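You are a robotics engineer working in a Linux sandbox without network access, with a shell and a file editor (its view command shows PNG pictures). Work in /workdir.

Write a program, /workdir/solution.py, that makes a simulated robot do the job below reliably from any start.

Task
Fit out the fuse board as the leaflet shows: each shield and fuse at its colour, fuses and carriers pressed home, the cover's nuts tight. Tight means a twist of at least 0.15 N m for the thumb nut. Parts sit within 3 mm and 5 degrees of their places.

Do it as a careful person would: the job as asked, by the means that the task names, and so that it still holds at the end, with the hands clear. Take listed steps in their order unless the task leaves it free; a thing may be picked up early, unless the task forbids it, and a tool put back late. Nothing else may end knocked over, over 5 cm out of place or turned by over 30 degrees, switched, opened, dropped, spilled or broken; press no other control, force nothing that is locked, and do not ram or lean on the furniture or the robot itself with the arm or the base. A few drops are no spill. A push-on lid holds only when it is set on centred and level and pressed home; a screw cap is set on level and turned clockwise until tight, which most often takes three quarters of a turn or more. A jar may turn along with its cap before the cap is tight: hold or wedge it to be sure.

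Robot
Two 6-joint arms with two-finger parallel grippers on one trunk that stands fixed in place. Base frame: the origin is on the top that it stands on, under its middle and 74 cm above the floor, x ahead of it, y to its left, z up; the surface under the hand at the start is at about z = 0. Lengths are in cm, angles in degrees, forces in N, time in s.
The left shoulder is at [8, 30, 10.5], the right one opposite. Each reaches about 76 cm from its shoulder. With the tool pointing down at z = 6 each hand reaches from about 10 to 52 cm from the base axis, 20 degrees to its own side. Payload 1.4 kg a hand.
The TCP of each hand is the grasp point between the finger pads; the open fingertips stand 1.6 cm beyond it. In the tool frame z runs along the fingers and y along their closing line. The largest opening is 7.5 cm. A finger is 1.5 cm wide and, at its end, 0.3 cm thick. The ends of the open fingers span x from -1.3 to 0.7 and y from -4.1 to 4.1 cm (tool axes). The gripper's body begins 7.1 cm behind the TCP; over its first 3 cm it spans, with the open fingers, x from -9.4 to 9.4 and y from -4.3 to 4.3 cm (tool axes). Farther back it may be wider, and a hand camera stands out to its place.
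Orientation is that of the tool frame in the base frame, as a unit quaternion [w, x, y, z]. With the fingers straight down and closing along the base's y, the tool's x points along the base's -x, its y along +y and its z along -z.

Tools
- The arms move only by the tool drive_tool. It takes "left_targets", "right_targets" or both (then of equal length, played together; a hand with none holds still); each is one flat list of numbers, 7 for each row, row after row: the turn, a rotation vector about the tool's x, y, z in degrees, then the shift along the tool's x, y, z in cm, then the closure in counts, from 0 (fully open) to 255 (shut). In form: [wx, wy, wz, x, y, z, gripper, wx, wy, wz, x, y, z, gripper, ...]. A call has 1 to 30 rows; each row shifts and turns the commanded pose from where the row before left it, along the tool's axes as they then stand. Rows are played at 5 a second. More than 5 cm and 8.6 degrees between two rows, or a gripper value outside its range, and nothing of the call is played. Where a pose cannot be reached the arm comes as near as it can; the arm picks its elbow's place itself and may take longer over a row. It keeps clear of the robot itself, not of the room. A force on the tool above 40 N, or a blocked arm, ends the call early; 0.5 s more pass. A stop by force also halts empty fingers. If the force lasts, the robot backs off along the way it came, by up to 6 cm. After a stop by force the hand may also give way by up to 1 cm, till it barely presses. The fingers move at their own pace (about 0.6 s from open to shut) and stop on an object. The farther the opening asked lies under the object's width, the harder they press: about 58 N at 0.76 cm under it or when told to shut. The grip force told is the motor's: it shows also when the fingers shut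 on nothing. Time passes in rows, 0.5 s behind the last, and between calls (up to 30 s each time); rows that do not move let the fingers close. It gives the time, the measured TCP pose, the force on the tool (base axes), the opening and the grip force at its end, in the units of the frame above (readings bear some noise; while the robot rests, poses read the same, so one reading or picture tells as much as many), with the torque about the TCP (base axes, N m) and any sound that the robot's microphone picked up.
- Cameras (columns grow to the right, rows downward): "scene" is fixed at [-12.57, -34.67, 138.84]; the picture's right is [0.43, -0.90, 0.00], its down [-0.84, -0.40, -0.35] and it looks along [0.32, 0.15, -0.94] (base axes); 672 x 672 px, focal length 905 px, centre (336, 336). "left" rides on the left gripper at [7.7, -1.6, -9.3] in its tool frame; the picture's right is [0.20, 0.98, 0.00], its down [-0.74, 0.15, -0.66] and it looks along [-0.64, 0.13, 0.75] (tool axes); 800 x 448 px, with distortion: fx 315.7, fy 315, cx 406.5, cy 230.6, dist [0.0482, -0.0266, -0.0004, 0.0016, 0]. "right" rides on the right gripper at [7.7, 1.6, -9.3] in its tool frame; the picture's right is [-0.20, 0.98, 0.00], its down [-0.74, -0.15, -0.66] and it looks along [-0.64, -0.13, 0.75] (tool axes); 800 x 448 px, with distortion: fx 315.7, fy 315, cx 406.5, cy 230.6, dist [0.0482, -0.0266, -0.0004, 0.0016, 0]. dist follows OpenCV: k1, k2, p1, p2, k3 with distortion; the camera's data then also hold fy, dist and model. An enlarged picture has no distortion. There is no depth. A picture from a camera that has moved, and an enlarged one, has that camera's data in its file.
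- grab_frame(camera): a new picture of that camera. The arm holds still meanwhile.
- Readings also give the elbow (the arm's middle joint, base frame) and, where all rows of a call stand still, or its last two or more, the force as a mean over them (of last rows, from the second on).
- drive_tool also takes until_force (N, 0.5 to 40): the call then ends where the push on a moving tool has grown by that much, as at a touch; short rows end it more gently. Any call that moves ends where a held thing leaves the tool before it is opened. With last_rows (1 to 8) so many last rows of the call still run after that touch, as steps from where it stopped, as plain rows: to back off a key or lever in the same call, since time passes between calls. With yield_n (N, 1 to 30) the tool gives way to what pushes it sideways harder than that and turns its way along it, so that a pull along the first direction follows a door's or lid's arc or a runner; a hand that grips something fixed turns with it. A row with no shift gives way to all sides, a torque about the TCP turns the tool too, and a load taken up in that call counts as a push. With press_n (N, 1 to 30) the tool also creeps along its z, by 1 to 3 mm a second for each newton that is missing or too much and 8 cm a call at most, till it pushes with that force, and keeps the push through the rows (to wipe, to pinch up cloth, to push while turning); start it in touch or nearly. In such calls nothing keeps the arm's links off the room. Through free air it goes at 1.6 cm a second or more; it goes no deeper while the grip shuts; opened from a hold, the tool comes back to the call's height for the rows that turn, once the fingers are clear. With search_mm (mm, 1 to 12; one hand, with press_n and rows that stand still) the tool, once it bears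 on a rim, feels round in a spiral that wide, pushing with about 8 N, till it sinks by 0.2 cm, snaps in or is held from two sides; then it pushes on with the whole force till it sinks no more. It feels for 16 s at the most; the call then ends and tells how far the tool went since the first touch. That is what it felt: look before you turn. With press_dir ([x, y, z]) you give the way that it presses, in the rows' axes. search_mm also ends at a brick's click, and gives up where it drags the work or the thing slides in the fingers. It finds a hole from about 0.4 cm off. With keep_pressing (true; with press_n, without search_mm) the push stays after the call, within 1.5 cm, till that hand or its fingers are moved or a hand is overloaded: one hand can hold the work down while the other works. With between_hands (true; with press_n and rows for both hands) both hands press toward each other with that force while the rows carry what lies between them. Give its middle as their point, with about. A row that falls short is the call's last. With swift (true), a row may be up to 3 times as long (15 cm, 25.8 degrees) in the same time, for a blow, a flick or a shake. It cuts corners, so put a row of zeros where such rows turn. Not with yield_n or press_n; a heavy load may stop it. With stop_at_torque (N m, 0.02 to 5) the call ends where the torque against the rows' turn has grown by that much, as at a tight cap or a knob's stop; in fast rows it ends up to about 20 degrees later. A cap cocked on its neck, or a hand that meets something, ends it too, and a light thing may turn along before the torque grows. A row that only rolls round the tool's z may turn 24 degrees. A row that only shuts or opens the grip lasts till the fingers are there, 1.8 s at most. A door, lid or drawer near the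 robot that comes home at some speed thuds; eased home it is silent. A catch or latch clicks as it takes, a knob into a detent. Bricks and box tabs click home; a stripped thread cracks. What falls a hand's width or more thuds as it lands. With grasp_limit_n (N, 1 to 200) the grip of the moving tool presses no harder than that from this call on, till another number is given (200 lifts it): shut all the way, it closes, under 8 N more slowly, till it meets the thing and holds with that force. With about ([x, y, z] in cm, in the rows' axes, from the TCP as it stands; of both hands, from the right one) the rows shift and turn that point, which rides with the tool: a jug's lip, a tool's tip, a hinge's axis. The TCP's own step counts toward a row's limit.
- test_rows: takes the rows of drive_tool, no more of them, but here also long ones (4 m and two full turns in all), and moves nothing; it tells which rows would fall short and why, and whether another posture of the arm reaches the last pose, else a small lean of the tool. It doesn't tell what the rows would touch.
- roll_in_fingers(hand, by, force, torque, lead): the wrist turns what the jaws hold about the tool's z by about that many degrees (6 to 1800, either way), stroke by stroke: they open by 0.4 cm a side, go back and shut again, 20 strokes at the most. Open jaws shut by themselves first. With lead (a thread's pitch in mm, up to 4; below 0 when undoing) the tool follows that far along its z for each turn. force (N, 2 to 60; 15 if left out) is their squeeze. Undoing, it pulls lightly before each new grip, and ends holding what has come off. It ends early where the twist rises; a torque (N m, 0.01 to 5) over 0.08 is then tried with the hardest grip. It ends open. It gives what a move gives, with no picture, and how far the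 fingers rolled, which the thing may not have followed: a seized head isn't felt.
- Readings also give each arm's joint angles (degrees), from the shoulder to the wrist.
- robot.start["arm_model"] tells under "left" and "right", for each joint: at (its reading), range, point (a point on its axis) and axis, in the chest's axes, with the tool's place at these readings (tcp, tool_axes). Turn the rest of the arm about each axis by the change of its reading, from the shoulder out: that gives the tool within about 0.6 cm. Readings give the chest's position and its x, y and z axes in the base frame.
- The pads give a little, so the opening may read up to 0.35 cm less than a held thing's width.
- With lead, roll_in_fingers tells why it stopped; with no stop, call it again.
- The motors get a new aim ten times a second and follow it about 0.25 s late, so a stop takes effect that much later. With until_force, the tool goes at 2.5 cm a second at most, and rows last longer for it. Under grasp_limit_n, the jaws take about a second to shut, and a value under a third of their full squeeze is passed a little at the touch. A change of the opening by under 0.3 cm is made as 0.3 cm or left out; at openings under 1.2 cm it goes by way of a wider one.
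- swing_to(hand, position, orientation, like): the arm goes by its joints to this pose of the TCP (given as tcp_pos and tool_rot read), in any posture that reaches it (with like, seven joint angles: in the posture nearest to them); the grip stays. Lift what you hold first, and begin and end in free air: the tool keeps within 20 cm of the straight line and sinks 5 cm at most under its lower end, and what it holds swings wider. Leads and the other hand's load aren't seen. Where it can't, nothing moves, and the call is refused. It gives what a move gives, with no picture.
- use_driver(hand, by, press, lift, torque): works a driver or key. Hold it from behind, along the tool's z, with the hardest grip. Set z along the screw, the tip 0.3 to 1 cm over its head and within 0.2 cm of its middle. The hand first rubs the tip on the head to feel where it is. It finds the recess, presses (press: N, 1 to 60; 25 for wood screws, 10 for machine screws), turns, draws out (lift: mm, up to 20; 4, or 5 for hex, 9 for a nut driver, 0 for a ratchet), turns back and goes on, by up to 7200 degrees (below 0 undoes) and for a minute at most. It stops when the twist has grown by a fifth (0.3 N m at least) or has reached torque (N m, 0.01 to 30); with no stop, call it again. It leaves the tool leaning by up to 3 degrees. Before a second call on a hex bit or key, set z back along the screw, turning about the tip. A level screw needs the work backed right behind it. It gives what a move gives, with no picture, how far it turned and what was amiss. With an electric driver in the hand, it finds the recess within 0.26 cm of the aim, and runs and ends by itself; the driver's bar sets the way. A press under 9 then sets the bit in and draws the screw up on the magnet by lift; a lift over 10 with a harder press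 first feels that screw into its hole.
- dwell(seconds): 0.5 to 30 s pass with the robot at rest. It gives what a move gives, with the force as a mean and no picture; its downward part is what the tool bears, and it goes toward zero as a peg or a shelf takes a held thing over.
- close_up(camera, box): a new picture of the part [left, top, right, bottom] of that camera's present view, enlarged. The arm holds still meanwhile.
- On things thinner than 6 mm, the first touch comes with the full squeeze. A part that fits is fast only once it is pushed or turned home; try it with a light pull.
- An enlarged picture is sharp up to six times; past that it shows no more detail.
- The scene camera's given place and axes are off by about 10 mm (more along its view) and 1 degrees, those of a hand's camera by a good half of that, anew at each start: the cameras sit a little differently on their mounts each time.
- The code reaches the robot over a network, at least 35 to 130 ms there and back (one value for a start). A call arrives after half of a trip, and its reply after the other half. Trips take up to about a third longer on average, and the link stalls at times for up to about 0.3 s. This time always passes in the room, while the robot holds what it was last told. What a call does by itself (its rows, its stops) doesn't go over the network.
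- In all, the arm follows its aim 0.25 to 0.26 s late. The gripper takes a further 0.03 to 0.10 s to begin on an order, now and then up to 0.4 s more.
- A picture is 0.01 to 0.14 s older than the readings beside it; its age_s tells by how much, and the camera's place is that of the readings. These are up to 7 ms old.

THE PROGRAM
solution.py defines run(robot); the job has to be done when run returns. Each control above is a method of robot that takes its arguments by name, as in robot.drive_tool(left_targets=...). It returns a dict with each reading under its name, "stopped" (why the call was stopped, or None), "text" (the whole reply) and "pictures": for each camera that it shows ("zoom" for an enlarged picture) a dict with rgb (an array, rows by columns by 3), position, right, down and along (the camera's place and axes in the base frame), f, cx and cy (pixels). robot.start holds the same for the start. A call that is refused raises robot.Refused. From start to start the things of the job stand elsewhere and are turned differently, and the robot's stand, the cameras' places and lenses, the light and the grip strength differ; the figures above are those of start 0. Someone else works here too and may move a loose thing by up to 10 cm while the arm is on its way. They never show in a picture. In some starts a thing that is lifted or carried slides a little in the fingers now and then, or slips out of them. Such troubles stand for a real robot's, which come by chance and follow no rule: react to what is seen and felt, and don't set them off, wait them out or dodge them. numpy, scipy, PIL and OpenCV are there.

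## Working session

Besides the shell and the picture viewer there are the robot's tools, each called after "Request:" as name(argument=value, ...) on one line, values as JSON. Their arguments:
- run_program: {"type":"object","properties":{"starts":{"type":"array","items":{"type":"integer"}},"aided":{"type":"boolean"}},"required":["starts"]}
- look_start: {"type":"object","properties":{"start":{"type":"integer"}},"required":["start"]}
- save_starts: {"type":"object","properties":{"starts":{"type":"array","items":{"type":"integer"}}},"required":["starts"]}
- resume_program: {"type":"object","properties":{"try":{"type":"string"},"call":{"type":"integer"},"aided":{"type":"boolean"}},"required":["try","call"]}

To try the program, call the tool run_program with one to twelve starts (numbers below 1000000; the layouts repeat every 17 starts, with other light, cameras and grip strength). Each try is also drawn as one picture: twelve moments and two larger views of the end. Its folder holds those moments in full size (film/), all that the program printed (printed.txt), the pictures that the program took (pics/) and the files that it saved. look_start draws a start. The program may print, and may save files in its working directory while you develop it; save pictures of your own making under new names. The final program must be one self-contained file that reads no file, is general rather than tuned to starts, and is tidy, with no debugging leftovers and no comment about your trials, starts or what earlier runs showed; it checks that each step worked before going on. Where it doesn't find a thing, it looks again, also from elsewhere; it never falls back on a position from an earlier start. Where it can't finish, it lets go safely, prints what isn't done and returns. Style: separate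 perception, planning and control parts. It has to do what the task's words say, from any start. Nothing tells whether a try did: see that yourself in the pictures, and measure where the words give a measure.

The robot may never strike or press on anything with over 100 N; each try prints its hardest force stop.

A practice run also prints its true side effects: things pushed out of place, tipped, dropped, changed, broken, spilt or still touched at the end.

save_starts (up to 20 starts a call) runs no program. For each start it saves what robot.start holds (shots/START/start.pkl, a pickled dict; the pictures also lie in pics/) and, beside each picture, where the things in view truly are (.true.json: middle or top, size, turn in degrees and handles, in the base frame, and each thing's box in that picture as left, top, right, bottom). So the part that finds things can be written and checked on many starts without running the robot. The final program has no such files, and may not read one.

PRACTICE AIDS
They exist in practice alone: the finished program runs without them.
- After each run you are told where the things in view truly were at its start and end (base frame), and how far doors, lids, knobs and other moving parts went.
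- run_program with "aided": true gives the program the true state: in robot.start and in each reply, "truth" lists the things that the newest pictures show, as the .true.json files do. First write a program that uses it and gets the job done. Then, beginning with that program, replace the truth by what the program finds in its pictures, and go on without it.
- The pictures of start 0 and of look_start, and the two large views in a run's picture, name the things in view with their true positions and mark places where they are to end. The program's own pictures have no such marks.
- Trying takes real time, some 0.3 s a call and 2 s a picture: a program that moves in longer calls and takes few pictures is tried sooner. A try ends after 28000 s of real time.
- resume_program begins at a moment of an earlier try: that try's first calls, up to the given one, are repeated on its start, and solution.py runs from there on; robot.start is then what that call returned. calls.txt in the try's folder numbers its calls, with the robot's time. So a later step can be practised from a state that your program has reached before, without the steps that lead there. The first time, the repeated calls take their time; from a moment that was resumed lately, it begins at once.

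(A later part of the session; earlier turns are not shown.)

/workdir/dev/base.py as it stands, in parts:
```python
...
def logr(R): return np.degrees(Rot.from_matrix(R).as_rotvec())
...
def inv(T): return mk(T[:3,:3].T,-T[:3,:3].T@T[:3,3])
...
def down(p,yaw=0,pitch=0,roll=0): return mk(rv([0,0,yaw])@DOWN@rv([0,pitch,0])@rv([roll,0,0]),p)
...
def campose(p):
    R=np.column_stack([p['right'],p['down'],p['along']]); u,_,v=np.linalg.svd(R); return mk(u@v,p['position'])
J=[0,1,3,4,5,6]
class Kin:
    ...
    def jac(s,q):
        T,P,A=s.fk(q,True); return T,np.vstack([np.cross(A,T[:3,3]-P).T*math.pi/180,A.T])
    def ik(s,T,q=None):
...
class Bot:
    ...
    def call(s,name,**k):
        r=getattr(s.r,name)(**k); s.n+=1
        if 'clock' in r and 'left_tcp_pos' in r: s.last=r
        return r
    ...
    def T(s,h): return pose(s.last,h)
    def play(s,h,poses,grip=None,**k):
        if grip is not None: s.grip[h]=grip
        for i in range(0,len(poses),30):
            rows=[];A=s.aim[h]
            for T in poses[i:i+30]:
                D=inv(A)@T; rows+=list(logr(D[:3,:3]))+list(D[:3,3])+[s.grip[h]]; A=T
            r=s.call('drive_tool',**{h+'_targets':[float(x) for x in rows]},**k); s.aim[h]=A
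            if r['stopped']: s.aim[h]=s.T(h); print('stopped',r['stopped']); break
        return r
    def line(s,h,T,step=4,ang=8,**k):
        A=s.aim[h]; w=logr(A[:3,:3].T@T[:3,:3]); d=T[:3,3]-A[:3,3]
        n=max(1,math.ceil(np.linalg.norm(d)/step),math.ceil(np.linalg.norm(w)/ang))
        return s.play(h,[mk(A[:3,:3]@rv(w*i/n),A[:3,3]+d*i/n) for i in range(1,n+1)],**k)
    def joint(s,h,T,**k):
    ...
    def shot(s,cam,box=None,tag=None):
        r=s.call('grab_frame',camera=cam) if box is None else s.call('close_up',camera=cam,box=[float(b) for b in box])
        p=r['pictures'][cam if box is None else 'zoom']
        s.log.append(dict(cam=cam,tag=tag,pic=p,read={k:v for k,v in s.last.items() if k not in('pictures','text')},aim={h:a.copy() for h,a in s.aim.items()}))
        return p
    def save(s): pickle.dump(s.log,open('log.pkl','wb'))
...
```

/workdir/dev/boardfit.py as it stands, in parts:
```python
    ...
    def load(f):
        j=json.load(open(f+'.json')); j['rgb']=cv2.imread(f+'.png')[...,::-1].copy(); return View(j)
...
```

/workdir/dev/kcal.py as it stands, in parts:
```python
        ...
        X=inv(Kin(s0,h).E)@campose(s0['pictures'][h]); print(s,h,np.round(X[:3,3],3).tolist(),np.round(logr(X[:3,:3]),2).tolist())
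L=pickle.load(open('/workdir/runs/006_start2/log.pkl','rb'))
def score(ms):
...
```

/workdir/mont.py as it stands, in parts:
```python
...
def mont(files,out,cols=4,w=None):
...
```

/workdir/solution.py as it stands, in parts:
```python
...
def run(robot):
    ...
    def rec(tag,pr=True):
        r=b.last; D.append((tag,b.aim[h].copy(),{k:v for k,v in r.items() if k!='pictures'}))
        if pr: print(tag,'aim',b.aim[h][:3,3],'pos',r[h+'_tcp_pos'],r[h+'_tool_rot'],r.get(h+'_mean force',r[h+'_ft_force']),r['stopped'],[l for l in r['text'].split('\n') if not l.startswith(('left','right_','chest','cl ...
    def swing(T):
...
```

```bash
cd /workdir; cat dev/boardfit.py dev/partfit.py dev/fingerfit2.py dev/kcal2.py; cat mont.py
```

```text
from edge0 import *
import glob,json
sys.path.insert(0,'/workdir'); from mont import mont
PAR=dict(zt=4.0,zp=1.2,lw=1.3,ly0=-5.5,ly1=-4.7,px0=-12.2,px1=17.0,py0=-7.6,py1=7.6,bx0=-10.4,bx1=15.2,by0=-5.8,by1=5.8,sx0=11.2,sx1=14.2,sy0=-3.0,sy1=3.0,sz=5.0,
  pil=8.5,pilr=.6,pilz=8.4,str=.28,stz=10.2,pw=1.0,pl=1.9,pz=5.4,kx0=12.1,kx1=13.3,ky0=-1.8,ky1=-.5,kz=6.0,br=.25,pr=.15,sr=.2,ycen=0.)
STEP=[(1,1,1),(-.1,.35,.93),(1,0,0),(-.2,.95,.2)]
def board(p):
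    s=Shape(); zt=p['zt']
    for k in range(4):
        x=(k-1.5)*3.4; s.patch(x-p['lw'],x+p['lw'],p['ly0'],p['ly1'],zt+.02,(12,4),STEP[k],'label')
        s.box((x-p['pw'],p['ycen']-p['pl'],zt-1),(x+p['pw'],p['ycen']+p['pl'],p['pz']),(5,8,0),p['pr'],foot=False,tag='ped',w=.3)
    s.box((p['px0'],p['py0'],0),(p['px1'],p['py1'],p['zp']),(40,24,2),.15,step=(.3,-.2,-.9),tag='plate')
    s.box((p['bx0'],p['by0'],p['zp']),(p['bx1'],p['by1'],zt),(40,20,4),p['br'],step=(-1,-.9,-.6),tag='box')
    s.box((p['sx0'],p['sy0'],zt),(p['sx1'],p['sy1'],p['sz']),(8,16,2),p['sr'],step=(1,1,.8),tag='switch')
    s.box((p['kx0'],p['ky0'],p['sz']),(p['kx1'],p['ky1'],p['kz']),(4,4,2),.15,step=(0,-1,-.8),tag='knob')
    for x in(-p['pil'],p['pil']):
        s.rod((x,0,zt),(x,0,p['pilz']),p['pilr'],10,tag='pillar'); s.ring((x,0,p['pilz']),EZ,p['pilr'],16,.05,tag='piltop')
        s.rod((x,0,p['pilz']),(x,0,p['stz']-p['str']),p['str'],6,tag='stud'); s.ring((x,0,p['stz']),EZ,p['str'],12,p['str']*.999,tag='tip')
    return s.done()
def blobs(view):
    f=view.im+8; R,G,B=f[...,0],f[...,1],f[...,2]; out=[]
    for m in((B>1.5*R)&(B>60),(R>2.1*G)&(R>2.1*B)&(R>80),(G>1.35*R)&(G>1.2*B)):
        n,l,st,c=cv2.connectedComponentsWithStats(m.astype(np.uint8)); out.append([c[i] for i in range(1,n) if st[i,4]>25])
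    return out
def init(view,B):
    M=inv(view.T)@B; bl=blobs(view); L=np.array([[(k-1.5)*3.4,-5.1,4] for k in(1,2,3)]); best=None
    u=view.px(ap(M,L))
    for k in range(3):
        for c in bl[k]:
            sh=c-u[k]; 
            if np.linalg.norm(sh)>view.f*.2: continue
            e=sum(min([np.linalg.norm(u[j]+sh-c2) for c2 in bl[j]]+[25*view.f/300]) for j in range(3))
            if best is None or e<best[0]: best=(e,k,c)
    if best is None: return None
    _,k,c=best; a=unit(ap(M,L[k])); b=unit(np.r_[(c-view.c)/view.f,1])
    return mk(rv(np.degrees(np.cross(a,b))))@M
def fmask(v,full):
    g=full.im; dark=(g.max(2)<105)&(np.abs(g[...,0]-g[...,2])<12)
    return None
if __name__=='__main__':
    B=mk(rv([0,0,-91.1]),[32.75,-10.65,0]); S=board(PAR); groups=[]
    L=pickle.load(open('/workdir/runs/004_start4/log.pkl','rb'))
    for k in range(12): groups.append([View(l['pic']) for l in L[4*k:4*k+4]])
    def load(f):
        j=json.load(open(f+'.json')); j['rgb']=cv2.imread(f+'.png')[...,::-1].copy(); return View(j)
    groups.append([load('/workdir/runs/002_start4/pics/%03d_zoom'%k) for k in(11,9,10)])
    ims=[];Ms=[]
    for g in groups:
        M=init(g[0],B); M=inv(g[0].T)@W if M is None else M; M,ms=fit(g[:1],S,M,(16,12,8,6,4)); M,ms=fit(g,S,M,(12,8,6,4)); Ms.append(M)
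        W=g[0].T@M; print(W[:3,3],logr(W[:3,:3]@B[:3,:3].T),[round(float(np.median(np.abs(m['e'][m['good']]))),2) for v,m in ms])
        ims.append(draw(g[0],S,M))
    pickle.dump((groups,Ms),open('/workdir/dev/ba.pkl','wb'))
    mont([ims[k] for k in(0,5,10,8)]+[draw(groups[12][k],S,Ms[12]) for k in(1,2)],'/workdir/v/a.png',2,800)
from ba import *
L=pickle.load(open('/workdir/runs/007_start2/log.pkl','rb'))
CH=dict(blue=(-.5,-.3,.8),red=(.8,-.45,-.4),green=(-.6,.7,-.3),white=(1,1,1))
def shield(p,st=ANY):
    s=Shape(); w,l,h,a,b,r=p['w'],p['l'],p['h'],p['a'],p['b'],p['r']
    s.box((-w,-l,-h),(w,l,h),(12,20,4),r,st); s.solids=[]
    for k in(-1,1):
        s.solid((min(k*a,k*w),-l,-h),(max(k*a,k*w),l,h),r); s.solid((-w,min(k*b,k*l),-h),(w,max(k*b,k*l),h),r)
        for z in(-1,1):
            s.line((k*(a+r),-b,z*(h-r)),(k*(a+r),b,z*(h-r)),EZ*z,-k*EX,14,r,0,st); s.line((-a,k*(b+r),z*(h-r)),(a,k*(b+r),z*(h-r)),EZ*z,-k*EY,8,r,0,st)
    return s.done()
def fuse(p,st):
    s=Shape(); R,Rb,l,b=p['R'],p['Rb'],p['l'],p['b']
    s.rod((0,-b,0),(0,b,0),Rb,14,st)
    for k in(-1,1):
        s.rod((0,k*b,0),(0,k*l,0),R,3,w=.5); s.ring((0,k*l,0),EY*k,R,24,.05,w=.5)
        t=np.arange(32)[:,None]*np.pi/16; N=EX*np.cos(t)+EZ*np.sin(t); s._add(N*R+EY*k*b,np.cross(EY,N),N,EY*k,0,1,st,1,'')
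    return s.done()
def carrier(p):
    s=Shape(); s.box((-p['w'],-p['l'],-p['h']),(p['w'],p['l'],p['h']),(12,20,14),p['r'],(.6,.55,-.3)); return s.done()
def cover(p):
    s=Shape(); st=(-.3,-.68,-.68); l,w,z,a,b,t=p['l'],p['w'],p['z'],p['a'],p['b'],p['t']
    s.box((-l,-w,z-t),(l,w,z),(40,14,0),0,st); s.solids=[]
    for k in(-1,1):
        s.solid((min(k*a,k*l),-w,z-t),(max(k*a,k*l),w,z)); s.solid((-l,min(k*b,k*w),z-t),(l,max(k*b,k*w),z))
        s.line((k*a,-b,z),(k*a,b,z),EZ,-k*EX,12,0,1,st); s.line((-a,k*b,z),(a,k*b,z),EZ,-k*EY,36,0,1,st)
        s.ring((k*p['hx'],0,z),EZ,p['hr'],16,0,1,side=-1,w=.5)
    n=len(s.solids); s.box((-p['l2'],-p['w2'],0),(p['l2'],p['w2'],p['z2']),(30,10,0),0,st,w=.5); del s.solids[n:]
    s.box((-p['hl'],-p['hw'],z),(p['hl'],p['hw'],p['hz']),(14,4,4),.15,st)
    return s.done()
def run(idx,build,par,free,maskf,z0=None,rounds=(10,8,6,4,3,3),crease=0):
    S=build(par); G=[];Ms=[]; rng=np.random.default_rng(0)
    for i in idx:
        v=View(L[i]['pic']); t=L[i]['tag'][1]; c=np.array(t['centre'],float)
        if z0 is not None: c[2]=z0
        M0=inv(v.T)@mk(rv([0,0,t['yaw']]),c); best=None
        if maskf:
            n,l,stt,cen=cv2.connectedComponentsWithStats(maskf(v.im+5).astype(np.uint8)); u=v.px(M0[:3,3]); k=min([k for k in range(1,n) if stt[k,4]>600],key=lambda k:np.linalg.norm(cen[k]-u))
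            M0[:3,3]=unit(np.r_[(cen[k]-v.c)/v.f,1])*np.linalg.norm(M0[:3,3])
        for k in range(10):
            M=M0.copy(); M[:3,3]+=rng.normal(0,.15 if maskf else .5,3)*(k>0); M,ms=fit([v],S,M,(30,20,12,8,5,3),(1,1,1,4,4,4))
            if not ms: continue
            m=ms[0][1]; a=((np.abs(m['e'])<1.5)&m['good']).mean()
            if best is None or a>best[0]: best=(a,M)
        if best[0]>.4: G.append([v]);Ms.append(best[1])
    par=ba(G,Ms,build,par,free,rounds,crease); S=build(par)
    print('   z',np.array([(g[0].T@M)[2,3] for g,M in zip(G,Ms)]))
    return [draw(g[0],S,M) for g,M in zip(G,Ms)]
blue=lambda f:f[...,2]>1.5*f[...,0]; red=lambda f:f[...,0]>2.1*f[...,1]; green=lambda f:f[...,1]>1.3*f[...,0]; white=lambda f:f.min(2)>1.3*np.median(f)
cream=lambda f:(f[...,0]>1.15*f[...,2])&(f[...,1]>1.15*f[...,2])
ims=[]
P=dict(w=1.45,l=2.65,h=.5,a=1.05,b=1.95,r=.05)
ims+=run(range(0,4),lambda p:shield(p,CH['blue']),P,['w','h','a','b','r'],blue)[:1]
run(range(4,8),lambda p:shield(p,CH['red']),P,['w','h','a','b','r'],red)
for i,nm,R,l,mf in((8,'white',.3175,1.15,white),(12,'blue',.516,1.3,blue),(16,'red',.635,1.45,red),(20,'green',.833,1.75,green)):
    ims+=run(range(i,i+4),lambda p:fuse(p,CH[nm]),dict(R=R,Rb=R-.02,l=l,b=l-.5),['R','Rb','b'],mf)[1:2]
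ims+=run(range(38,42),carrier,dict(w=1.35,l=2.3,h=1.625,r=.12),['w','h','r'],cream)[:1]
ims+=run(range(42,46),cover,dict(l=9.5,w=3.3,z=3.7,a=9.0,b=2.8,t=.1,hx=8.3,hr=.33,l2=9.6,w2=3.4,z2=.5,hl=2.2,hw=.5,hz=5.2),['l','w','z','a','b','t','hx','hr','w2','z2','hl','hw','hz'],None,0)[:3]
mont(ims,'/workdir/v/a.png',3,660)
from fingerfit import *
FP=dict(xf0=.6,xf1=.7,xb0=-.5,xb2=-3.6,yb2=0.0,t0=.3,t1=.6,z1=-1.0,t2=1.8,zb0=1.6,xo0=.6,xo1=.6,xo2=.6,tipz=1.6,tipx=.6,xb3=-5,yb3=.1)
def fingers(p,w):
    s=Shape(); st=(-1,-1,-1)
    for k in(-1,1):
        P=lambda x,t,z:(x,k*(w/2+t),z)
        s.line(P(p['xf0'],0,1.4),P(p['xf1'],0,-1),-k*EY,EX,12,0,0,st,tag='front')
        s.line(P(.45,0,1.6),P(p['xb0'],0,p['zb0']),-k*EY,EZ,8,0,0,st,tag='bottom')
        s.line(P(p['xb0'],0,p['zb0']-.05),P(p['xb2'],p['yb2'],-4),-k*EY,unit((-1,0,.6)),30,0,0,st,tag='back')
        s.line(P(p['xo0'],p['t0'],1.4),P(p['xo1'],p['t1'],p['z1']),unit((0,k,.2)),EX,16,0,0,st,tag='outer')
        s.line(P(p['xo1'],p['t1'],p['z1']),P(p['xo2'],p['t2'],-4.5),unit((0,k,.4)),EX,16,0,0,st,tag='outer')
        s.line(P(p['tipx'],0.08,p['tipz']),P(p['tipx'],.2,p['tipz']),EZ,EX,3,0,0,st,tag='tip',trim=0)
    return s.done()
V={h:[(View(l['pic']),7.5*(1-l['tag'][1]/255)) for l in L if l['cam']==h and l['tag'][0]=='finger'] for h in off}
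M0={h:inv(MOUNT[h]@mk(rv(off[h][3:]),off[h][:3])) for h in off}; M=dict(M0)
free=list(FP); par=dict(FP); n=len(free); N=n+12+1; dw=0
for reach in(16,12,8,6,4,3,3):
    Js=[];es=[];ws=[];tg=[]
    for k,h in enumerate(off):
        eye=inv(M[h])[:3,3]
        for v,w in V[h]:
            if w<1: continue
            S=fingers(par,w+dw); m=measure(v,S,M[h],reach); P0=S.outline(eye)[0]; Jp=jac(v,M[h],m['P'],m['n']); Jf=np.zeros((len(Jp),N)); Jf[:,n+6*k:n+6*k+6]=Jp
            for a,nm in enumerate(free): Jf[:,a]=(Jp[:,:3]*((fingers({**par,nm:par[nm]+1e-3},w+dw).outline(eye)[0]-P0)/1e-3)[m['i']]).sum(1)
            Js.append(Jf);es.append(m['d']);ws.append(m['w']);tg+=list(S.tags[m['i']])
    Jf=np.vstack(Js);e=np.concatenate(es);w0=np.concatenate(ws);x=np.zeros(N);tg=np.array(tg)
    W0=np.r_[np.ones(n)*30,[200,200,200,20,20,20]*2,1]; x0=np.r_[[par[f]-FP[f] for f in free],np.concatenate([np.r_[(inv(M0[h])@M[h])[:3,3],logr((inv(M0[h])@M[h])[:3,:3])] for h in off]),0]
    for it in range(8):
        sc=max(.7,reach*.5*.7**it); r=e-Jf@x; w=w0/(1+(r/sc)**2)**2/sc**2; H=Jf.T@(Jf*w[:,None])+np.diag(W0); x=np.linalg.solve(H,Jf.T@(w*e)-W0*x0)
    for a,nm in enumerate(free): par[nm]+=x[a]
    for k,h in enumerate(off): d=x[n+6*k:n+6*k+6]; M[h]=M[h]@mk(rv(d[3:]),d[:3])
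print({k:round(float(v),3) for k,v in par.items()},x0[n:],{str(t):round(float(np.median(np.abs(r[(tg==t)&(w0>.2)]))),2) for t in set(tg)})
mont([draw(V[h][k][0],fingers(par,V[h][k][1]),M[h]) for h in off for k in(3,7)],'/workdir/v/a.png',2,800)
from edge0 import *
from scipy.optimize import least_squares
obs=pickle.load(open('kobs.pkl','rb')); st=pickle.load(open('/workdir/shots/2/start.pkl','rb'))
for h,O in obs.items():
    K=Kin(st,h); X=inv(K.E)@campose(st['pictures'][h])
    Q=np.array([K.ik(campose(l['pic'])@inv(X),np.array(l['read'][h+'_joint angles'])[J]) for l,M,a in O])
    Qa=np.array([K.ik(l['aim'][h],q) for (l,M,a),q in zip(O,Q)])
    def grav(q):
        T,P,A=K.fk(q,True); pts=[(P[1]+P[2])/2,(P[2]+P[3])/2,P[4],(P[5]+T[:3,3])/2]; ms=[1,1,.5,.7]; first=[1,2,3,5]
        return np.array([sum(m*np.cross(p-P[j],[0,0,-1])@A[j] for p,m,f in zip(pts,ms,first) if j<=f) for j in range(6)])/30
    G=np.array([grav(q) for q in Q])
    def res(x,mode,full=False):
        B=mk(rv([0,0,x[2]]),[x[0],x[1],0]); r=[]
        for (l,M,a),q,g,qa in zip(O,Q,G,Qa):
            dq=x[3:9].copy()
            if 'g' in mode: dq+=x[15:21]*g
            if 's' in mode: dq+=x[21:27]*(q-Q.mean(0))/60
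            if 'b' in mode: dq+=x[27:33]*np.tanh((qa-q)/.1)
            T=K.fk(q+dq); C=T@X@mk(rv(x[12:15]),x[9:12]); D=inv(T)@(B@inv(M)@inv(C))@T
            r.append(np.r_[D[:3,3]/.1,logr(D[:3,:3])/.3])
        return np.array(r)*[.1,.1,.1,.3,.3,.3] if full else np.r_[np.ravel(r),x[3:9]/3,x[9:15]/.6,x[15:]/3]
    for mode in('','g','gs','gsb'):
        x0=np.zeros(33);x0[:3]=33,1,-90
        s=least_squares(res,x0,args=(mode,),loss='soft_l1'); x=s.x; r=res(x,mode,True)
        print(h,mode,'rms',np.sqrt((r**2).mean(0)),'B',x[:3],'dq',x[3:9],'mount',x[9:15],'\n     g',x[15:21],'s',x[21:27],'b',x[27:])
    print('aim-read mean',(Qa-Q).mean(0),'sd',(Qa-Q).std(0))
    r=res(least_squares(res,x0,args=('g',)).x,'g',True); print(r[6:13])
import cv2, numpy as np, sys
def mont(files,out,cols=4,w=None):
    ims=[cv2.imread(f) if isinstance(f,str) else f for f in files]
    if w: ims=[cv2.resize(i,(w,int(i.shape[0]*w/i.shape[1])),interpolation=cv2.INTER_AREA) for i in ims]
    H=max(i.shape[0] for i in ims); W=max(i.shape[1] for i in ims)
    rows=(len(ims)+cols-1)//cols
    g=np.zeros((rows*H,cols*W,3),np.uint8)
    for k,i in enumerate(ims):
        g[k//cols*H:k//cols*H+i.shape[0],k%cols*W:k%cols*W+i.shape[1]]=i
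    cv2.imwrite(out,g)
if __name__=='__main__':
    mont(sys.argv[4:],sys.argv[1],int(sys.argv[2]),int(sys.argv[3]))
```

View /workdir/start0/pics/000_scene.png

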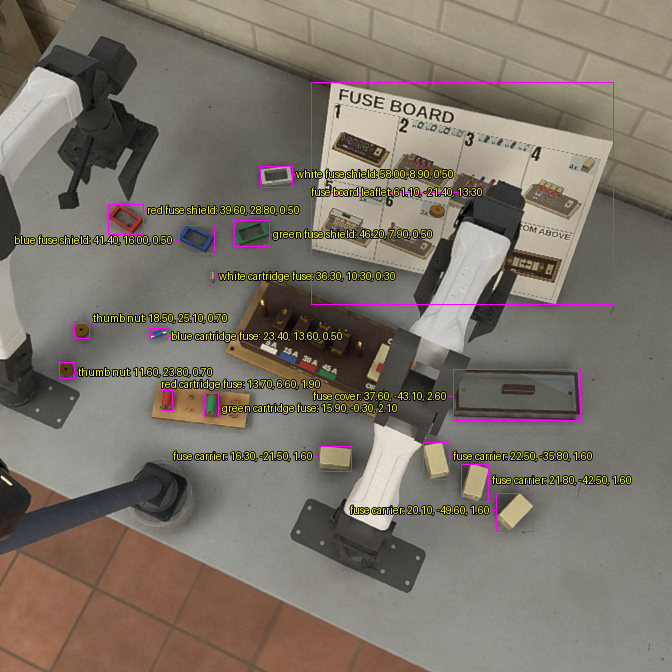

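```bash
cd /workdir; cat > /tmp/a.py <<'E'
import sys; sys.path.insert(0,'/workdir/dev'); sys.path.insert(0,'/workdir')
from base import *; from mont import mont
L=pickle.load(open('/workdir/runs/004_start4/log.pkl','rb'))
print(len(L),[ (round(l['pic']['f'])) for l in L[:8]])
mont([L[k]['pic']['rgb'][...,::-1] for k in(0,1,2,3,22,23)],'/workdir/v/a.png',2,800)
print(pickle.load(open('dev/ba2.pkl','rb'))[-1] if 0 else '')
E
python3 /tmp/a.py; cat dev/ba.py | head -40
```

```text
53 [303, 637, 636, 635, 303, 637, 636, 635]

from boardfit import *
from scipy.optimize import least_squares
groups,Ms=pickle.load(open('ba.pkl','rb'))
def ba(groups,Ms,build,par,free,rounds,crease=0,verbose=True,tags=None):
    par=dict(par)
    for reach in rounds:
        S=build(par); data=[]
        for k,g in enumerate(groups):
            Ms[k],ms=fit(g,S,Ms[k],(reach,),crease=crease); data.append(ms)
        Sd=[build({**par,n:par[n]+1e-3}) for n in free]; n=len(free); N=n+6*len(groups)
        Js=[];es=[];ws=[]
        for k,ms in enumerate(data):
            M=Ms[k]; eye=inv(M)[:3,3]; P0=S.outline(eye)[0]; dP=[(s.outline(eye)[0]-P0)/1e-3 for s in Sd]
            for v,m in ms:
                Jp=jac(v,M,m['P'],m['n']); Jf=np.zeros((len(Jp),N)); Jf[:,n+6*k:n+6*k+6]=Jp
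                for a in range(n): Jf[:,a]=(Jp[:,:3]*np.clip(dP[a][m['i']],-3,3)).sum(1)
                Js.append(Jf); es.append(((m['target']-v.px(ap(M,m['P'])))*m['n']).sum(1)); ws.append(m['w'])
        Jf=np.vstack(Js);e=np.concatenate(es);w0=np.concatenate(ws); x=np.zeros(N)
        for it in range(8):
            sc=max(.7,reach*.5*.7**it); r=e-Jf@x; w=w0/(1+(r/sc)**2)**2/sc**2; H=Jf.T@(Jf*w[:,None])+np.eye(N)*4; x=np.linalg.solve(H,Jf.T@(w*e))
        for a,nm in enumerate(free): par[nm]+=x[a]
        for k in range(len(groups)): d=x[n+6*k:n+6*k+6]; Ms[k]=Ms[k]@mk(rv(d[3:]),d[:3])
        sd=np.sqrt(np.diag(np.linalg.inv(H)))
    if verbose: print('median',np.median(np.abs(r[w0>.2])),' '.join(f'{nm}={par[nm]:.3f}({sd[a]*1000:.0f})' for a,nm in enumerate(free)))
    return par
if __name__=='__main__':
    free=[k for k in PAR if k not in('zt',)]
    par=ba(groups,Ms,board,PAR,free,(14,12,10,8,6,5,4,4,3))
    pickle.dump((par,Ms),open('ba2.pkl','wb')); S=board(par)
    for g,M in zip(groups,Ms): W=g[0].T@M; print(W[:3,3],logr(W[:3,:3]@rv([0,0,90])))
    mont([draw(groups[k][j],S,Ms[k]) for k,j in((0,1),(5,1),(10,0),(8,1),(12,1),(12,2))],'/workdir/v/a.png',2,800)
```

View /workdir/v/a.png

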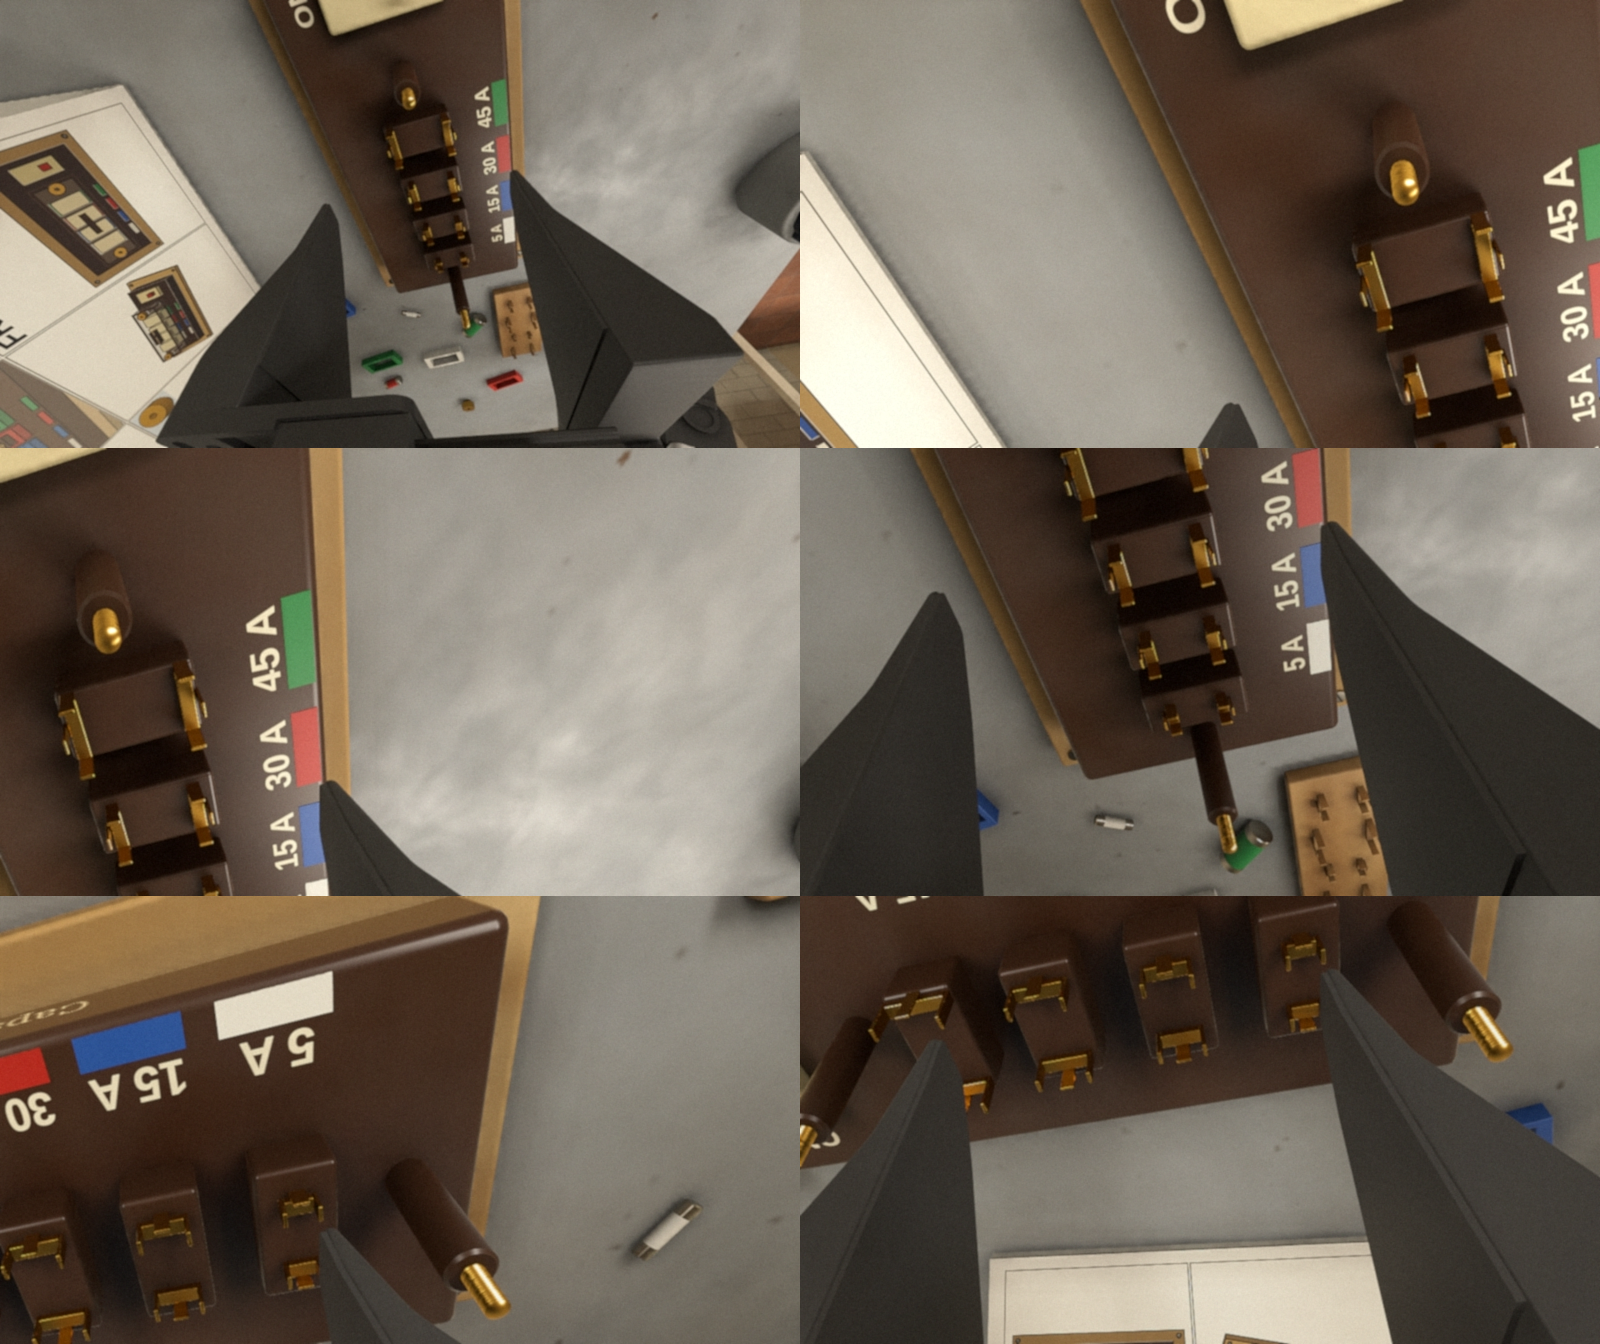

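```bash
cd /workdir; cat > /tmp/a.py <<'E'
import sys,json,glob; sys.path.insert(0,'/workdir/dev'); sys.path.insert(0,'/workdir')
from base import *
for S in range(17):
    th={}
    for f in glob.glob(f'shots/{S}/**/*.true.json',recursive=True):
        j=json.load(open(f)); j=j if isinstance(j,list) else j.get('things',j)
        for t in j: th[(t['name'],round(t['centre'][0]),round(t['centre'][1]))]=t
    out=[]
    for t in th.values():
        c=np.array(t['centre']); d=[c[:2]-b for b in([6,30],[6,-30])]; k=int(np.linalg.norm(d[1])<np.linalg.norm(d[0])); r=np.linalg.norm(d[k]); az=np.degrees(np.arctan2(d[k][1],d[k][0]))
        if 'leaflet' in t['name'] or 'rest' in t['name']: continue
        if r>47 or r<15 or abs(az)>110: out.append(f"{t['name'].replace(' fuse','').replace('fuse ','')}: r{r:.0f} az{az:.0f} rel{((t['yaw']-az+90)%180-90):.0f}")
    print(S,len(th),'; '.join(out))
L=pickle.load(open('/workdir/runs/006_start2/log.pkl','rb')); st=pickle.load(open('/workdir/shots/2/start.pkl','rb'))
print(L[5]['read']['left_tool_rot'],L[5]['read']['left_tcp_pos'],L[5]['pic']['right'],L[5]['pic']['position'],L[5]['read']['left_joint angles'],L[5]['read']['left_wrist_torque'])
for h in('left','right'):
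    K=Kin(st,h); X=inv(K.E)@campose(st['pictures'][h]); E=[];Tq=[];dd=[]
    for l in L:
        if l['cam']!=h: continue
        qr=np.array(l['read'][h+'_joint angles'])[J]; q=K.ik(campose(l['pic'])@inv(X),qr); qa=K.ik(l['aim'][h],q); T,Jm=K.jac(q); dd.append(q-qr)
        w=np.r_[np.array(l['read'][h+'_ft_force'])*.01*180/np.pi,l['read'][h+'_wrist_torque']]; E.append(qa-q);Tq.append(Jm.T@w)
    E=np.array(E);Tq=np.array(Tq)
    print(h,'q-qr',np.mean(dd,0),np.std(dd,0))
    for j in range(6):
        a=np.polyfit(np.radians(E[:,j]),Tq[:,j],1); print(j,a,np.std(Tq[:,j]-np.polyval(a,np.radians(E[:,j]))).round(3),'|e|',np.percentile(np.abs(E[:,j]),[25,50,75,95]))
E
python3 /tmp/a.py
```

```text
0 16 white shield: r56 az-22 rel55; carrier: r13 az40 rel-22; thumb nut: r13 az-21 rel-23; thumb nut: r8 az-48 rel-65
1 16 red shield: r48 az-21 rel-40; cover: r49 az-35 rel-64; carrier: r14 az-17 rel59
2 16 white shield: r47 az-10 rel-69; red cartridge: r13 az-18 rel47; green cartridge: r11 az-57 rel62; carrier: r12 az32 rel-4; thumb nut: r10 az58 rel-84
3 16 red shield: r54 az-27 rel-46; cover: r51 az-29 rel-66
4 16 blue shield: r49 az-33 rel44; carrier: r10 az-7 rel70; thumb nut: r9 az-12 rel29
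5 16 carrier: r53 az-59 rel65
6 16 blue shield: r48 az-36 rel-21; thumb nut: r11 az1 rel-16
7 16 red shield: r51 az-30 rel82
8 16 white cartridge: r12 az11 rel-2
9 16 carrier: r15 az83 rel0; thumb nut: r10 az33 rel77
10 16 green shield: r49 az34 rel35; carrier: r52 az-67 rel-57
11 16 red shield: r54 az43 rel85; carrier: r11 az-43 rel65; thumb nut: r56 az54 rel-15; thumb nut: r48 az57 rel84
12 16 carrier: r13 az62 rel-40
13 16 carrier: r15 az-64 rel82; carrier: r48 az-65 rel-2
14 16 
15 16 red shield: r62 az45 rel-49; cover: r50 az-34 rel-18; carrier: r9 az-32 rel70; thumb nut: r49 az50 rel-88
16 16 white shield: r53 az-31 rel-64; cover: r55 az-27 rel9; blue cartridge: r15 az41 rel-73
[-0.005, 0.0, 1.0, -0.003] [39.82, 29.54, 11.46] [-0.9   0.41  0.16] [ 28.94 -12.76  25.74] [0.5, 25.2, 0.0, 76.1, 79.2, 89.7, 0.6] [0.0, -0.02, 0.01]
left q-qr [ 0.01 -0.16  0.26 -0.11 -0.03  0.01] [0.08 0.12 0.19 0.14 0.05 0.08]
0 [-27.02   0.01] 0.289 |e| [0.12 0.19 0.25 0.36]
1 [16.04  0.09] 0.38 |e| [0.39 0.56 0.75 0.97]
2 [-49.26  -0.1 ] 0.852 |e| [0.09 0.33 0.62 1.09]
3 [59.18  0.04] 0.694 |e| [0.14 0.25 0.32 0.58]
4 [-3.17  0.02] 0.103 |e| [0.17 0.26 0.41 0.54]
5 [-6.1  -0.04] 0.082 |e| [0.23 0.38 0.46 0.6 ]
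right q-qr [-0.05 -0.07  0.06  0.05 -0.01 -0.04] [0.05 0.12 0.24 0.07 0.05 0.05]
0 [-27.68  -0.02] 0.19 |e| [0.09 0.15 0.21 0.32]
1 [15.76  0.13] 0.358 |e| [0.29 0.45 0.7  1.17]
2 [-36.58  -0.05] 0.716 |e| [0.23 0.39 0.8  1.38]
3 [30.27  0.12] 0.597 |e| [0.11 0.32 0.49 0.8 ]
4 [ 2.57 -0.02] 0.101 |e| [0.17 0.28 0.34 0.41]
5 [-0.22  0.  ] 0.1 |e| [0.15 0.31 0.45 0.59]
```

```bash
cd /workdir; cat > solution.py <<'E'
import sys; sys.path.insert(0,'/workdir/dev')
from base import *
def run(robot):
    b=Bot(robot); h='left'; K=b.kin[h]
    def show(tag,r):
        T=b.T(h); q=K.ik(T,b.q(h)); qa=K.ik(b.aim[h],q)
        print(tag,'t%.1f'%r['clock'],'p',T[:3,3],'rot',logr(T[:3,:3]@T0[:3,:3].T),'F',np.array(r.get(h+'_mean force',r[h+'_ft_force'])),'M',np.array(r[h+'_wrist_torque']),'e',qa-q,r['stopped'] or '')
    def raw(rows,**k):
        return b.call('drive_tool',left_targets=[float(x) for r in rows for x in r],**k)
    T0=down([32,42,4],25); b.line(h,T0,grip=255); show('above',b.play(h,[T0]*3))
    for z in(3,2.5,2,1.5,1,.5,0,-.5,-1,-1.5,-2,-1,0,1,2,3):
        T=T0.copy(); T[2,3]=z; r=b.play(h,[T]*4); show('z%.1f'%z,r)
        if r['stopped']: break
    def sw(T):
        q=Rot.from_matrix(T[:3,:3]).as_quat(); r=b.call('swing_to',hand=h,position=[float(x) for x in T[:3,3]],orientation=[float(q[3]),*map(float,q[:3])]); b.aim[h]=T; return r
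    show('swing',sw(T0))
    r=raw([[0,0,0,0,0,.5,255]]*10,until_force=5); show('until5',r); print(r['text'][:400])
    show('null',raw([[0,0,0,0,0,0,255]]*3))
    show('up1',raw([[0,0,0,0,0,-1,255]]+[[0,0,0,0,0,0,255]]*2))
    show('up1',raw([[0,0,0,0,0,-1,255]]+[[0,0,0,0,0,0,255]]*2))
    show('swing',sw(T0))
    T=T0.copy(); T[2,3]=2; show('near',b.play(h,[T]*3))
    for n in(10,20,30):
        r=raw([[0,0,0,0,0,0,255]]*10,press_n=n); show('press%d'%n,r); print(r['text'][:200].replace('\n',' | '))
    show('null',raw([[0,0,0,0,0,0,255]]*3))
    for k in range(4): show('up1',raw([[0,0,0,0,0,-1,255]]+[[0,0,0,0,0,0,255]]*2))
    show('swing',sw(T0))
    b.line(h,down([33,42,12],25),grip=0)
    b.shot('scene',[0,20,240,260])
    for yaw in(90,):
        b.line(h,down([28,12,14],yaw-60)); 
        b.joint('right',down([22,-18,20],70,-55)); b.shot('right')
        b.line(h,down([28,12,14],-80)); b.shot('right')
    b.save()
E
```

```text
(no output)
```

Request:
run_program(starts=[0])

```text
start 0: the program ran to its end; ended at 57 s after 41 calls; force stops 0; side effects: none; picture: runs/009_start0/film.png
truly, at the start (base frame, cm): white fuse shield middle [58.0, 8.9, 0.5], turned -147.0 degrees; blue fuse shield middle [41.4, 16.0, 0.5], turned 178.0 degrees; red fuse shield middle [39.6, 28.8, 0.5], turned -10.0 degrees; green fuse shield middle [46.2, 7.9, 0.5], turned -134.0 degrees; fuse cover middle [37.6, -43.1, 2.6], turned -67.0 degrees; white cartridge fuse middle [36.3, 10.3, 0.3], turned -61.0 degrees; blue cartridge fuse middle [23.4, 13.6, 0.5], turned 46.0 degrees; red cartridge fuse middle [13.7, 6.6, 1.9], turned -72.0 degrees; green cartridge fuse middle [15.9, -0.3, 2.1], turned -72.0 degrees; fuse carrier middle [16.3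, -21.5, 1.6], turned -162.0 degrees; fuse carrier middle [22.5, -35.8, 1.6], turned -54.0 degrees; fuse carrier middle [21.8, -42.5, 1.6], turned 97.0 degrees; fuse carrier middle [20.1, -49.6, 1.6], turned -111.0 degrees; thumb nut middle [18.5, 25.1, 0.7], turned 136.0 degrees; thumb nut middle [11.6, 23.8, 0.7], turned -113.0 degrees; fuse board leaflet middle [61.1, -21.4, 13.3], turned -80.0 degrees
truly, at the end (base frame, cm): white fuse shield middle [58.0, 8.9, 0.5], turned -147.0 degrees; blue fuse shield middle [41.4, 16.0, 0.5], turned 178.0 degrees; red fuse shield middle [39.6, 28.8, 0.5], turned -10.0 degrees; green fuse shield middle [46.2, 7.9, 0.5], turned -134.0 degrees; fuse cover middle [37.6, -43.1, 2.6], turned -67.0 degrees; white cartridge fuse middle [36.3, 10.3, 0.3], turned -61.0 degrees; blue cartridge fuse middle [23.4, 13.6, 0.5], turned 46.0 degrees; red cartridge fuse middle [13.7, 6.6, 1.9], turned -72.0 degrees; green cartridge fuse middle [15.9, -0.3, 2.1], turned -72.0 degrees; fuse carrier middle [16.3, -21.5, 1.6], turned -162.0 degrees; fuse carrier middle [22.5, -35.8, 1.6], turned -54.0 degrees; fuse carrier middle [21.8, -42.5, 1.6], turned 97.0 degrees; fuse carrier middle [20.1, -49.6, 1.6], turned -111.0 degrees; thumb nut middle [18.5, 25.1, 0.7], turned 136.0 degrees; thumb nut middle [11.6, 23.8, 0.7], turned -113.0 degrees; fuse rest middle [15.4, 1.4, 1.2], turned -72.0 degrees
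 -3.29  5.22  0.02 -0.05] 
up1 t29.8 p [31.77 41.91  2.07] rot [-0.4   0.73  0.07] F [ 0.24  0.23 -1.32] M [-0.01  0.01 -0.01] e [ 0.06 -1.72 -2.57  3.46  0.05 -0.01] 
up1 t30.9 p [31.83 41.91  3.2 ] rot [-0.24  0.53  0.07] F [-0.3   0.29 -1.21] M [ 0.    0.   -0.04] e [-0.01 -0.71 -1.11  1.23 -0.01 -0.08] 
swing t31.7 p [31.81 41.89  3.52] rot [-0.26  0.65  0.07] F [-0.5 -0.8 -0.1] M [ 0.   -0.02  0.03] e [-0.04 -0.53 -0.6   0.43 -0.03 -0.11] 
near t32.8 p [32.15 42.06  2.41] rot [ 0.26 -0.65  0.07] F [-0.45  0.13  0.87] M [-0.02  0.01  0.  ] e [ 0.01  0.64  0.28 -0.23  0.03 -0.06] 
press10 t35.4 p [32.1  42.07  1.61] rot [ 0.26 -0.65  0.07] F [0.83 0.4  8.1 ] M [-0.02  0.04  0.  ] e [ 0.06  0.06 -0.91  1.55  0.03 -0.01] 
clock: 35.4 | left_tcp_pos: [32.1, 42.07, 1.61] | left_tool_rot: [0.006, -0.217, 0.976, 0.001] | left_ft_force: [1.9, 0.3, 10.5] | left_mean force: [0.83, 0.4, 8.1] | left_wrist_torque: [-0.02, 0.04, 0.0] | left_
press20 t37.9 p [32.08 42.09  1.57] rot [ 0.42 -0.85  0.07] F [ 1.13  0.72 18.29] M [0.   0.09 0.01] e [ 0.08  0.27 -1.24  1.92 -0.03  0.01] 
clock: 37.9 | left_tcp_pos: [32.08, 42.09, 1.57] | left_tool_rot: [0.008, -0.217, 0.976, 0.002] | left_ft_force: [1.2, 0.8, 19.5] | left_mean force: [1.13, 0.72, 18.29] | left_wrist_torque: [0.0, 0.09, 0.01] | le
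press30 t40.5 p [31.96 42.01  1.45] rot [ 0.45 -0.96  0.07] F [-0.63  0.29 27.28] M [-0.02  0.06  0.01] e [ 0.05  0.55 -1.9   2.41 -0.   -0.02] 
clock: 40.5 | left_tcp_pos: [31.96, 42.01, 1.45] | left_tool_rot: [0.009, -0.217, 0.976, 0.002] | left_ft_force: [-1.2, 0.3, 29.8] | left_mean force: [-0.63, 0.29, 27.28] | left_wrist_torque: [-0.02, 0.06, 0.01
null t41.6 p [32.   42.04  1.46] rot [ 0.45 -0.96  0.07] F [-0.93 -0.14 29.18] M [-0.05  0.07  0.04] e [ 0.07  0.46 -1.75  2.35 -0.    0.  ] 
up1 t42.8 p [32.09 42.03  1.54] rot [ 0.63 -1.27  0.07] F [-0.5   0.14 23.4 ] M [-0.01 -0.01  0.01] e [-0.03  0.7  -1.81  2.53 -0.04 -0.1 ] 
up1 t44.0 p [32.07 42.06  1.57] rot [ 0.63 -1.27  0.07] F [-0.68 -0.45 17.12] M [0.   0.   0.02] e [ 0.03  0.74 -1.79  2.47 -0.04 -0.04] 
up1 t45.1 p [32.08 42.05  1.61] rot [ 0.63 -1.27  0.07] F [-1.45 -0.55  9.44] M [ 0.02 -0.03  0.01] e [ 0.01  0.76 -1.72  2.38 -0.04 -0.06] 
up1 t46.2 p [32.09 42.02  1.63] rot [ 0.63 -1.27  0.07] F [-2.11 -0.88  2.12] M [ 0.02 -0.04 -0.01] e [-0.05  0.79 -1.71  2.34 -0.05 -0.12] 
swing t47.1 p [31.71 41.84  3.45] rot [-0.42  0.85  0.07] F [ 0.9  1.  -1.4] M [ 0.04 -0.02  0.02] e [-0.02 -0.58 -0.75  0.38  0.03 -0.09]
```

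```bash
cd /workdir; head -20 runs/009_start0/printed.txt | cut -c1-210; python3 mont.py v/a.png 3 660 runs/009_start0/pics/*.png; ls runs/009_start0/pics/
```

```text
above t2.9 p [31.91 41.97  3.74] rot [-0.16  0.2   0.18] F [ 0.61  0.26 -0.09] M [ 0.01 -0.03  0.06] e [ 0.07 -0.21 -0.39  0.36  0.06 -0.11] 
z3.0 t4.3 p [32.09 42.09  3.27] rot [ 0.21 -0.42  0.18] F [ 0.04 -0.19  0.89] M [ 0.    0.02 -0.01] e [ 0.09  0.39  0.23 -0.15 -0.01 -0.09] 
z2.5 t5.6 p [32.05 42.06  2.75] rot [ 0.16 -0.2   0.18] F [-0.46 -0.11  0.99] M [-0.01  0.01 -0.02] e [ 0.05  0.28  0.28 -0.32 -0.06 -0.13] 
z2.0 t7.0 p [32.11 42.08  2.35] rot [ 0.16 -0.2   0.07] F [-0.32 -0.15  1.01] M [-0.01  0.02  0.03] e [ 0.02  0.25  0.58 -0.58 -0.06 -0.05] 
z1.5 t8.3 p [32.11 42.07  1.83] rot [ 0.16 -0.2   0.07] F [-0.48 -0.04  1.  ] M [-0.04  0.01 -0.01] e [ 0.01  0.25  0.53 -0.53 -0.06 -0.06] 
z1.0 t9.7 p [32.15 42.11  1.66] rot [ 0.21 -0.42  0.07] F [-0.05  0.1   4.43] M [-0.02  0.02  0.  ] e [ 0.07  0.65  0.85 -1.03 -0.01 -0.  ] 
z0.5 t11.1 p [32.15 42.11  1.65] rot [ 0.21 -0.42  0.07] F [1.03 0.46 7.63] M [0.01 0.04 0.  ] e [ 0.07  1.11  1.46 -2.1  -0.01 -0.  ] 
z0.0 t12.4 p [32.15 42.11  1.63] rot [ 0.21 -0.42  0.07] F [ 1.47  0.93 12.72] M [-0.02  0.12  0.03] e [ 0.07  1.58  2.03 -3.14 -0.01 -0.  ] 
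z-0.5 t13.8 p [32.15 42.11  1.62] rot [ 0.21 -0.42  0.07] F [ 1.71  0.73 15.13] M [0.   0.08 0.  ] e [ 0.07  2.08  2.59 -4.2  -0.01 -0.  ] 
z-1.0 t15.1 p [32.15 42.11  1.57] rot [ 0.24 -0.53  0.07] F [ 1.21  0.82 18.27] M [ 0.    0.04 -0.03] e [ 0.08  2.66  2.97 -5.05  0.01  0.01] 
z-1.5 t16.5 p [32.14 42.1   1.55] rot [ 0.42 -0.85  0.07] F [ 0.78  0.63 21.62] M [0.   0.06 0.01] e [ 0.05  3.54  3.07 -5.67 -0.03 -0.02] 
z-2.0 t17.8 p [32.13 42.1   1.54] rot [ 0.47 -1.07  0.07] F [ 0.44  0.28 23.96] M [0.03 0.07 0.04] e [ 0.08  4.32  3.32 -6.47  0.02  0.01] 
z-1.0 t19.2 p [32.13 42.1   1.57] rot [ 0.47 -1.07  0.07] F [ 0.03  0.1  17.83] M [ 0.02  0.04 -0.01] e [ 0.08  3.24  2.31 -4.38  0.02  0.01] 
z0.0 t20.5 p [32.14 42.09  1.6 ] rot [ 0.47 -1.07  0.07] F [-0.6  -0.34 10.76] M [ 0.03  0.   -0.01] e [ 0.06  2.22  1.23 -2.28  0.02 -0.01] 
z1.0 t21.9 p [32.16 42.07  1.64] rot [ 0.47 -1.07  0.07] F [-1.37 -0.52  2.76] M [ 0.01 -0.06 -0.02] e [ 0.01  1.28  0.09 -0.2   0.02 -0.06] 
z2.0 t23.2 p [31.79 41.89  2.02] rot [-0.02  0.11  0.07] F [-1.93 -0.79 -0.55] M [0.03 0.   0.  ] e [-0.02  0.39 -0.49 -0.01 -0.02 -0.09] 
z3.0 t24.6 p [31.79 41.88  2.72] rot [-0.26  0.65  0.07] F [ 0.2   0.2  -1.19] M [ 0.   -0.05  0.02] e [-0.04 -0.36 -0.34  0.   -0.03 -0.11] 
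swing t25.4 p [31.83 41.93  3.48] rot [-0.42  0.85  0.18] F [ 0.6 -0.9 -1.6] M [-0.01 -0.07  0.  ] e [ 0.05 -0.85 -0.32  0.23  0.03 -0.13] 
until5 t27.4 p [32.06 42.02  1.65] rot [ 0.02 -0.11  0.07] F [ 0.2 -0.8  1.2] M [0.01 0.04 0.02] e [ 0.01 -1.84 -3.26  5.22  0.02 -0.06] stopped in row 8 (left hand): the force on the tool changed by as much as
clock: 27.4
000_left.json
000_left.png
000_right.json
000_right.png
000_scene.json
000_scene.png
044_zoom.json
044_zoom.png
048_right.json
048_right.png
051_right.json
051_right.png
```

```bash
cd /workdir; python3 mont.py v/a.png 3 660 runs/009_start0/pics/0[45]*.png
```

```text
(no output)
```

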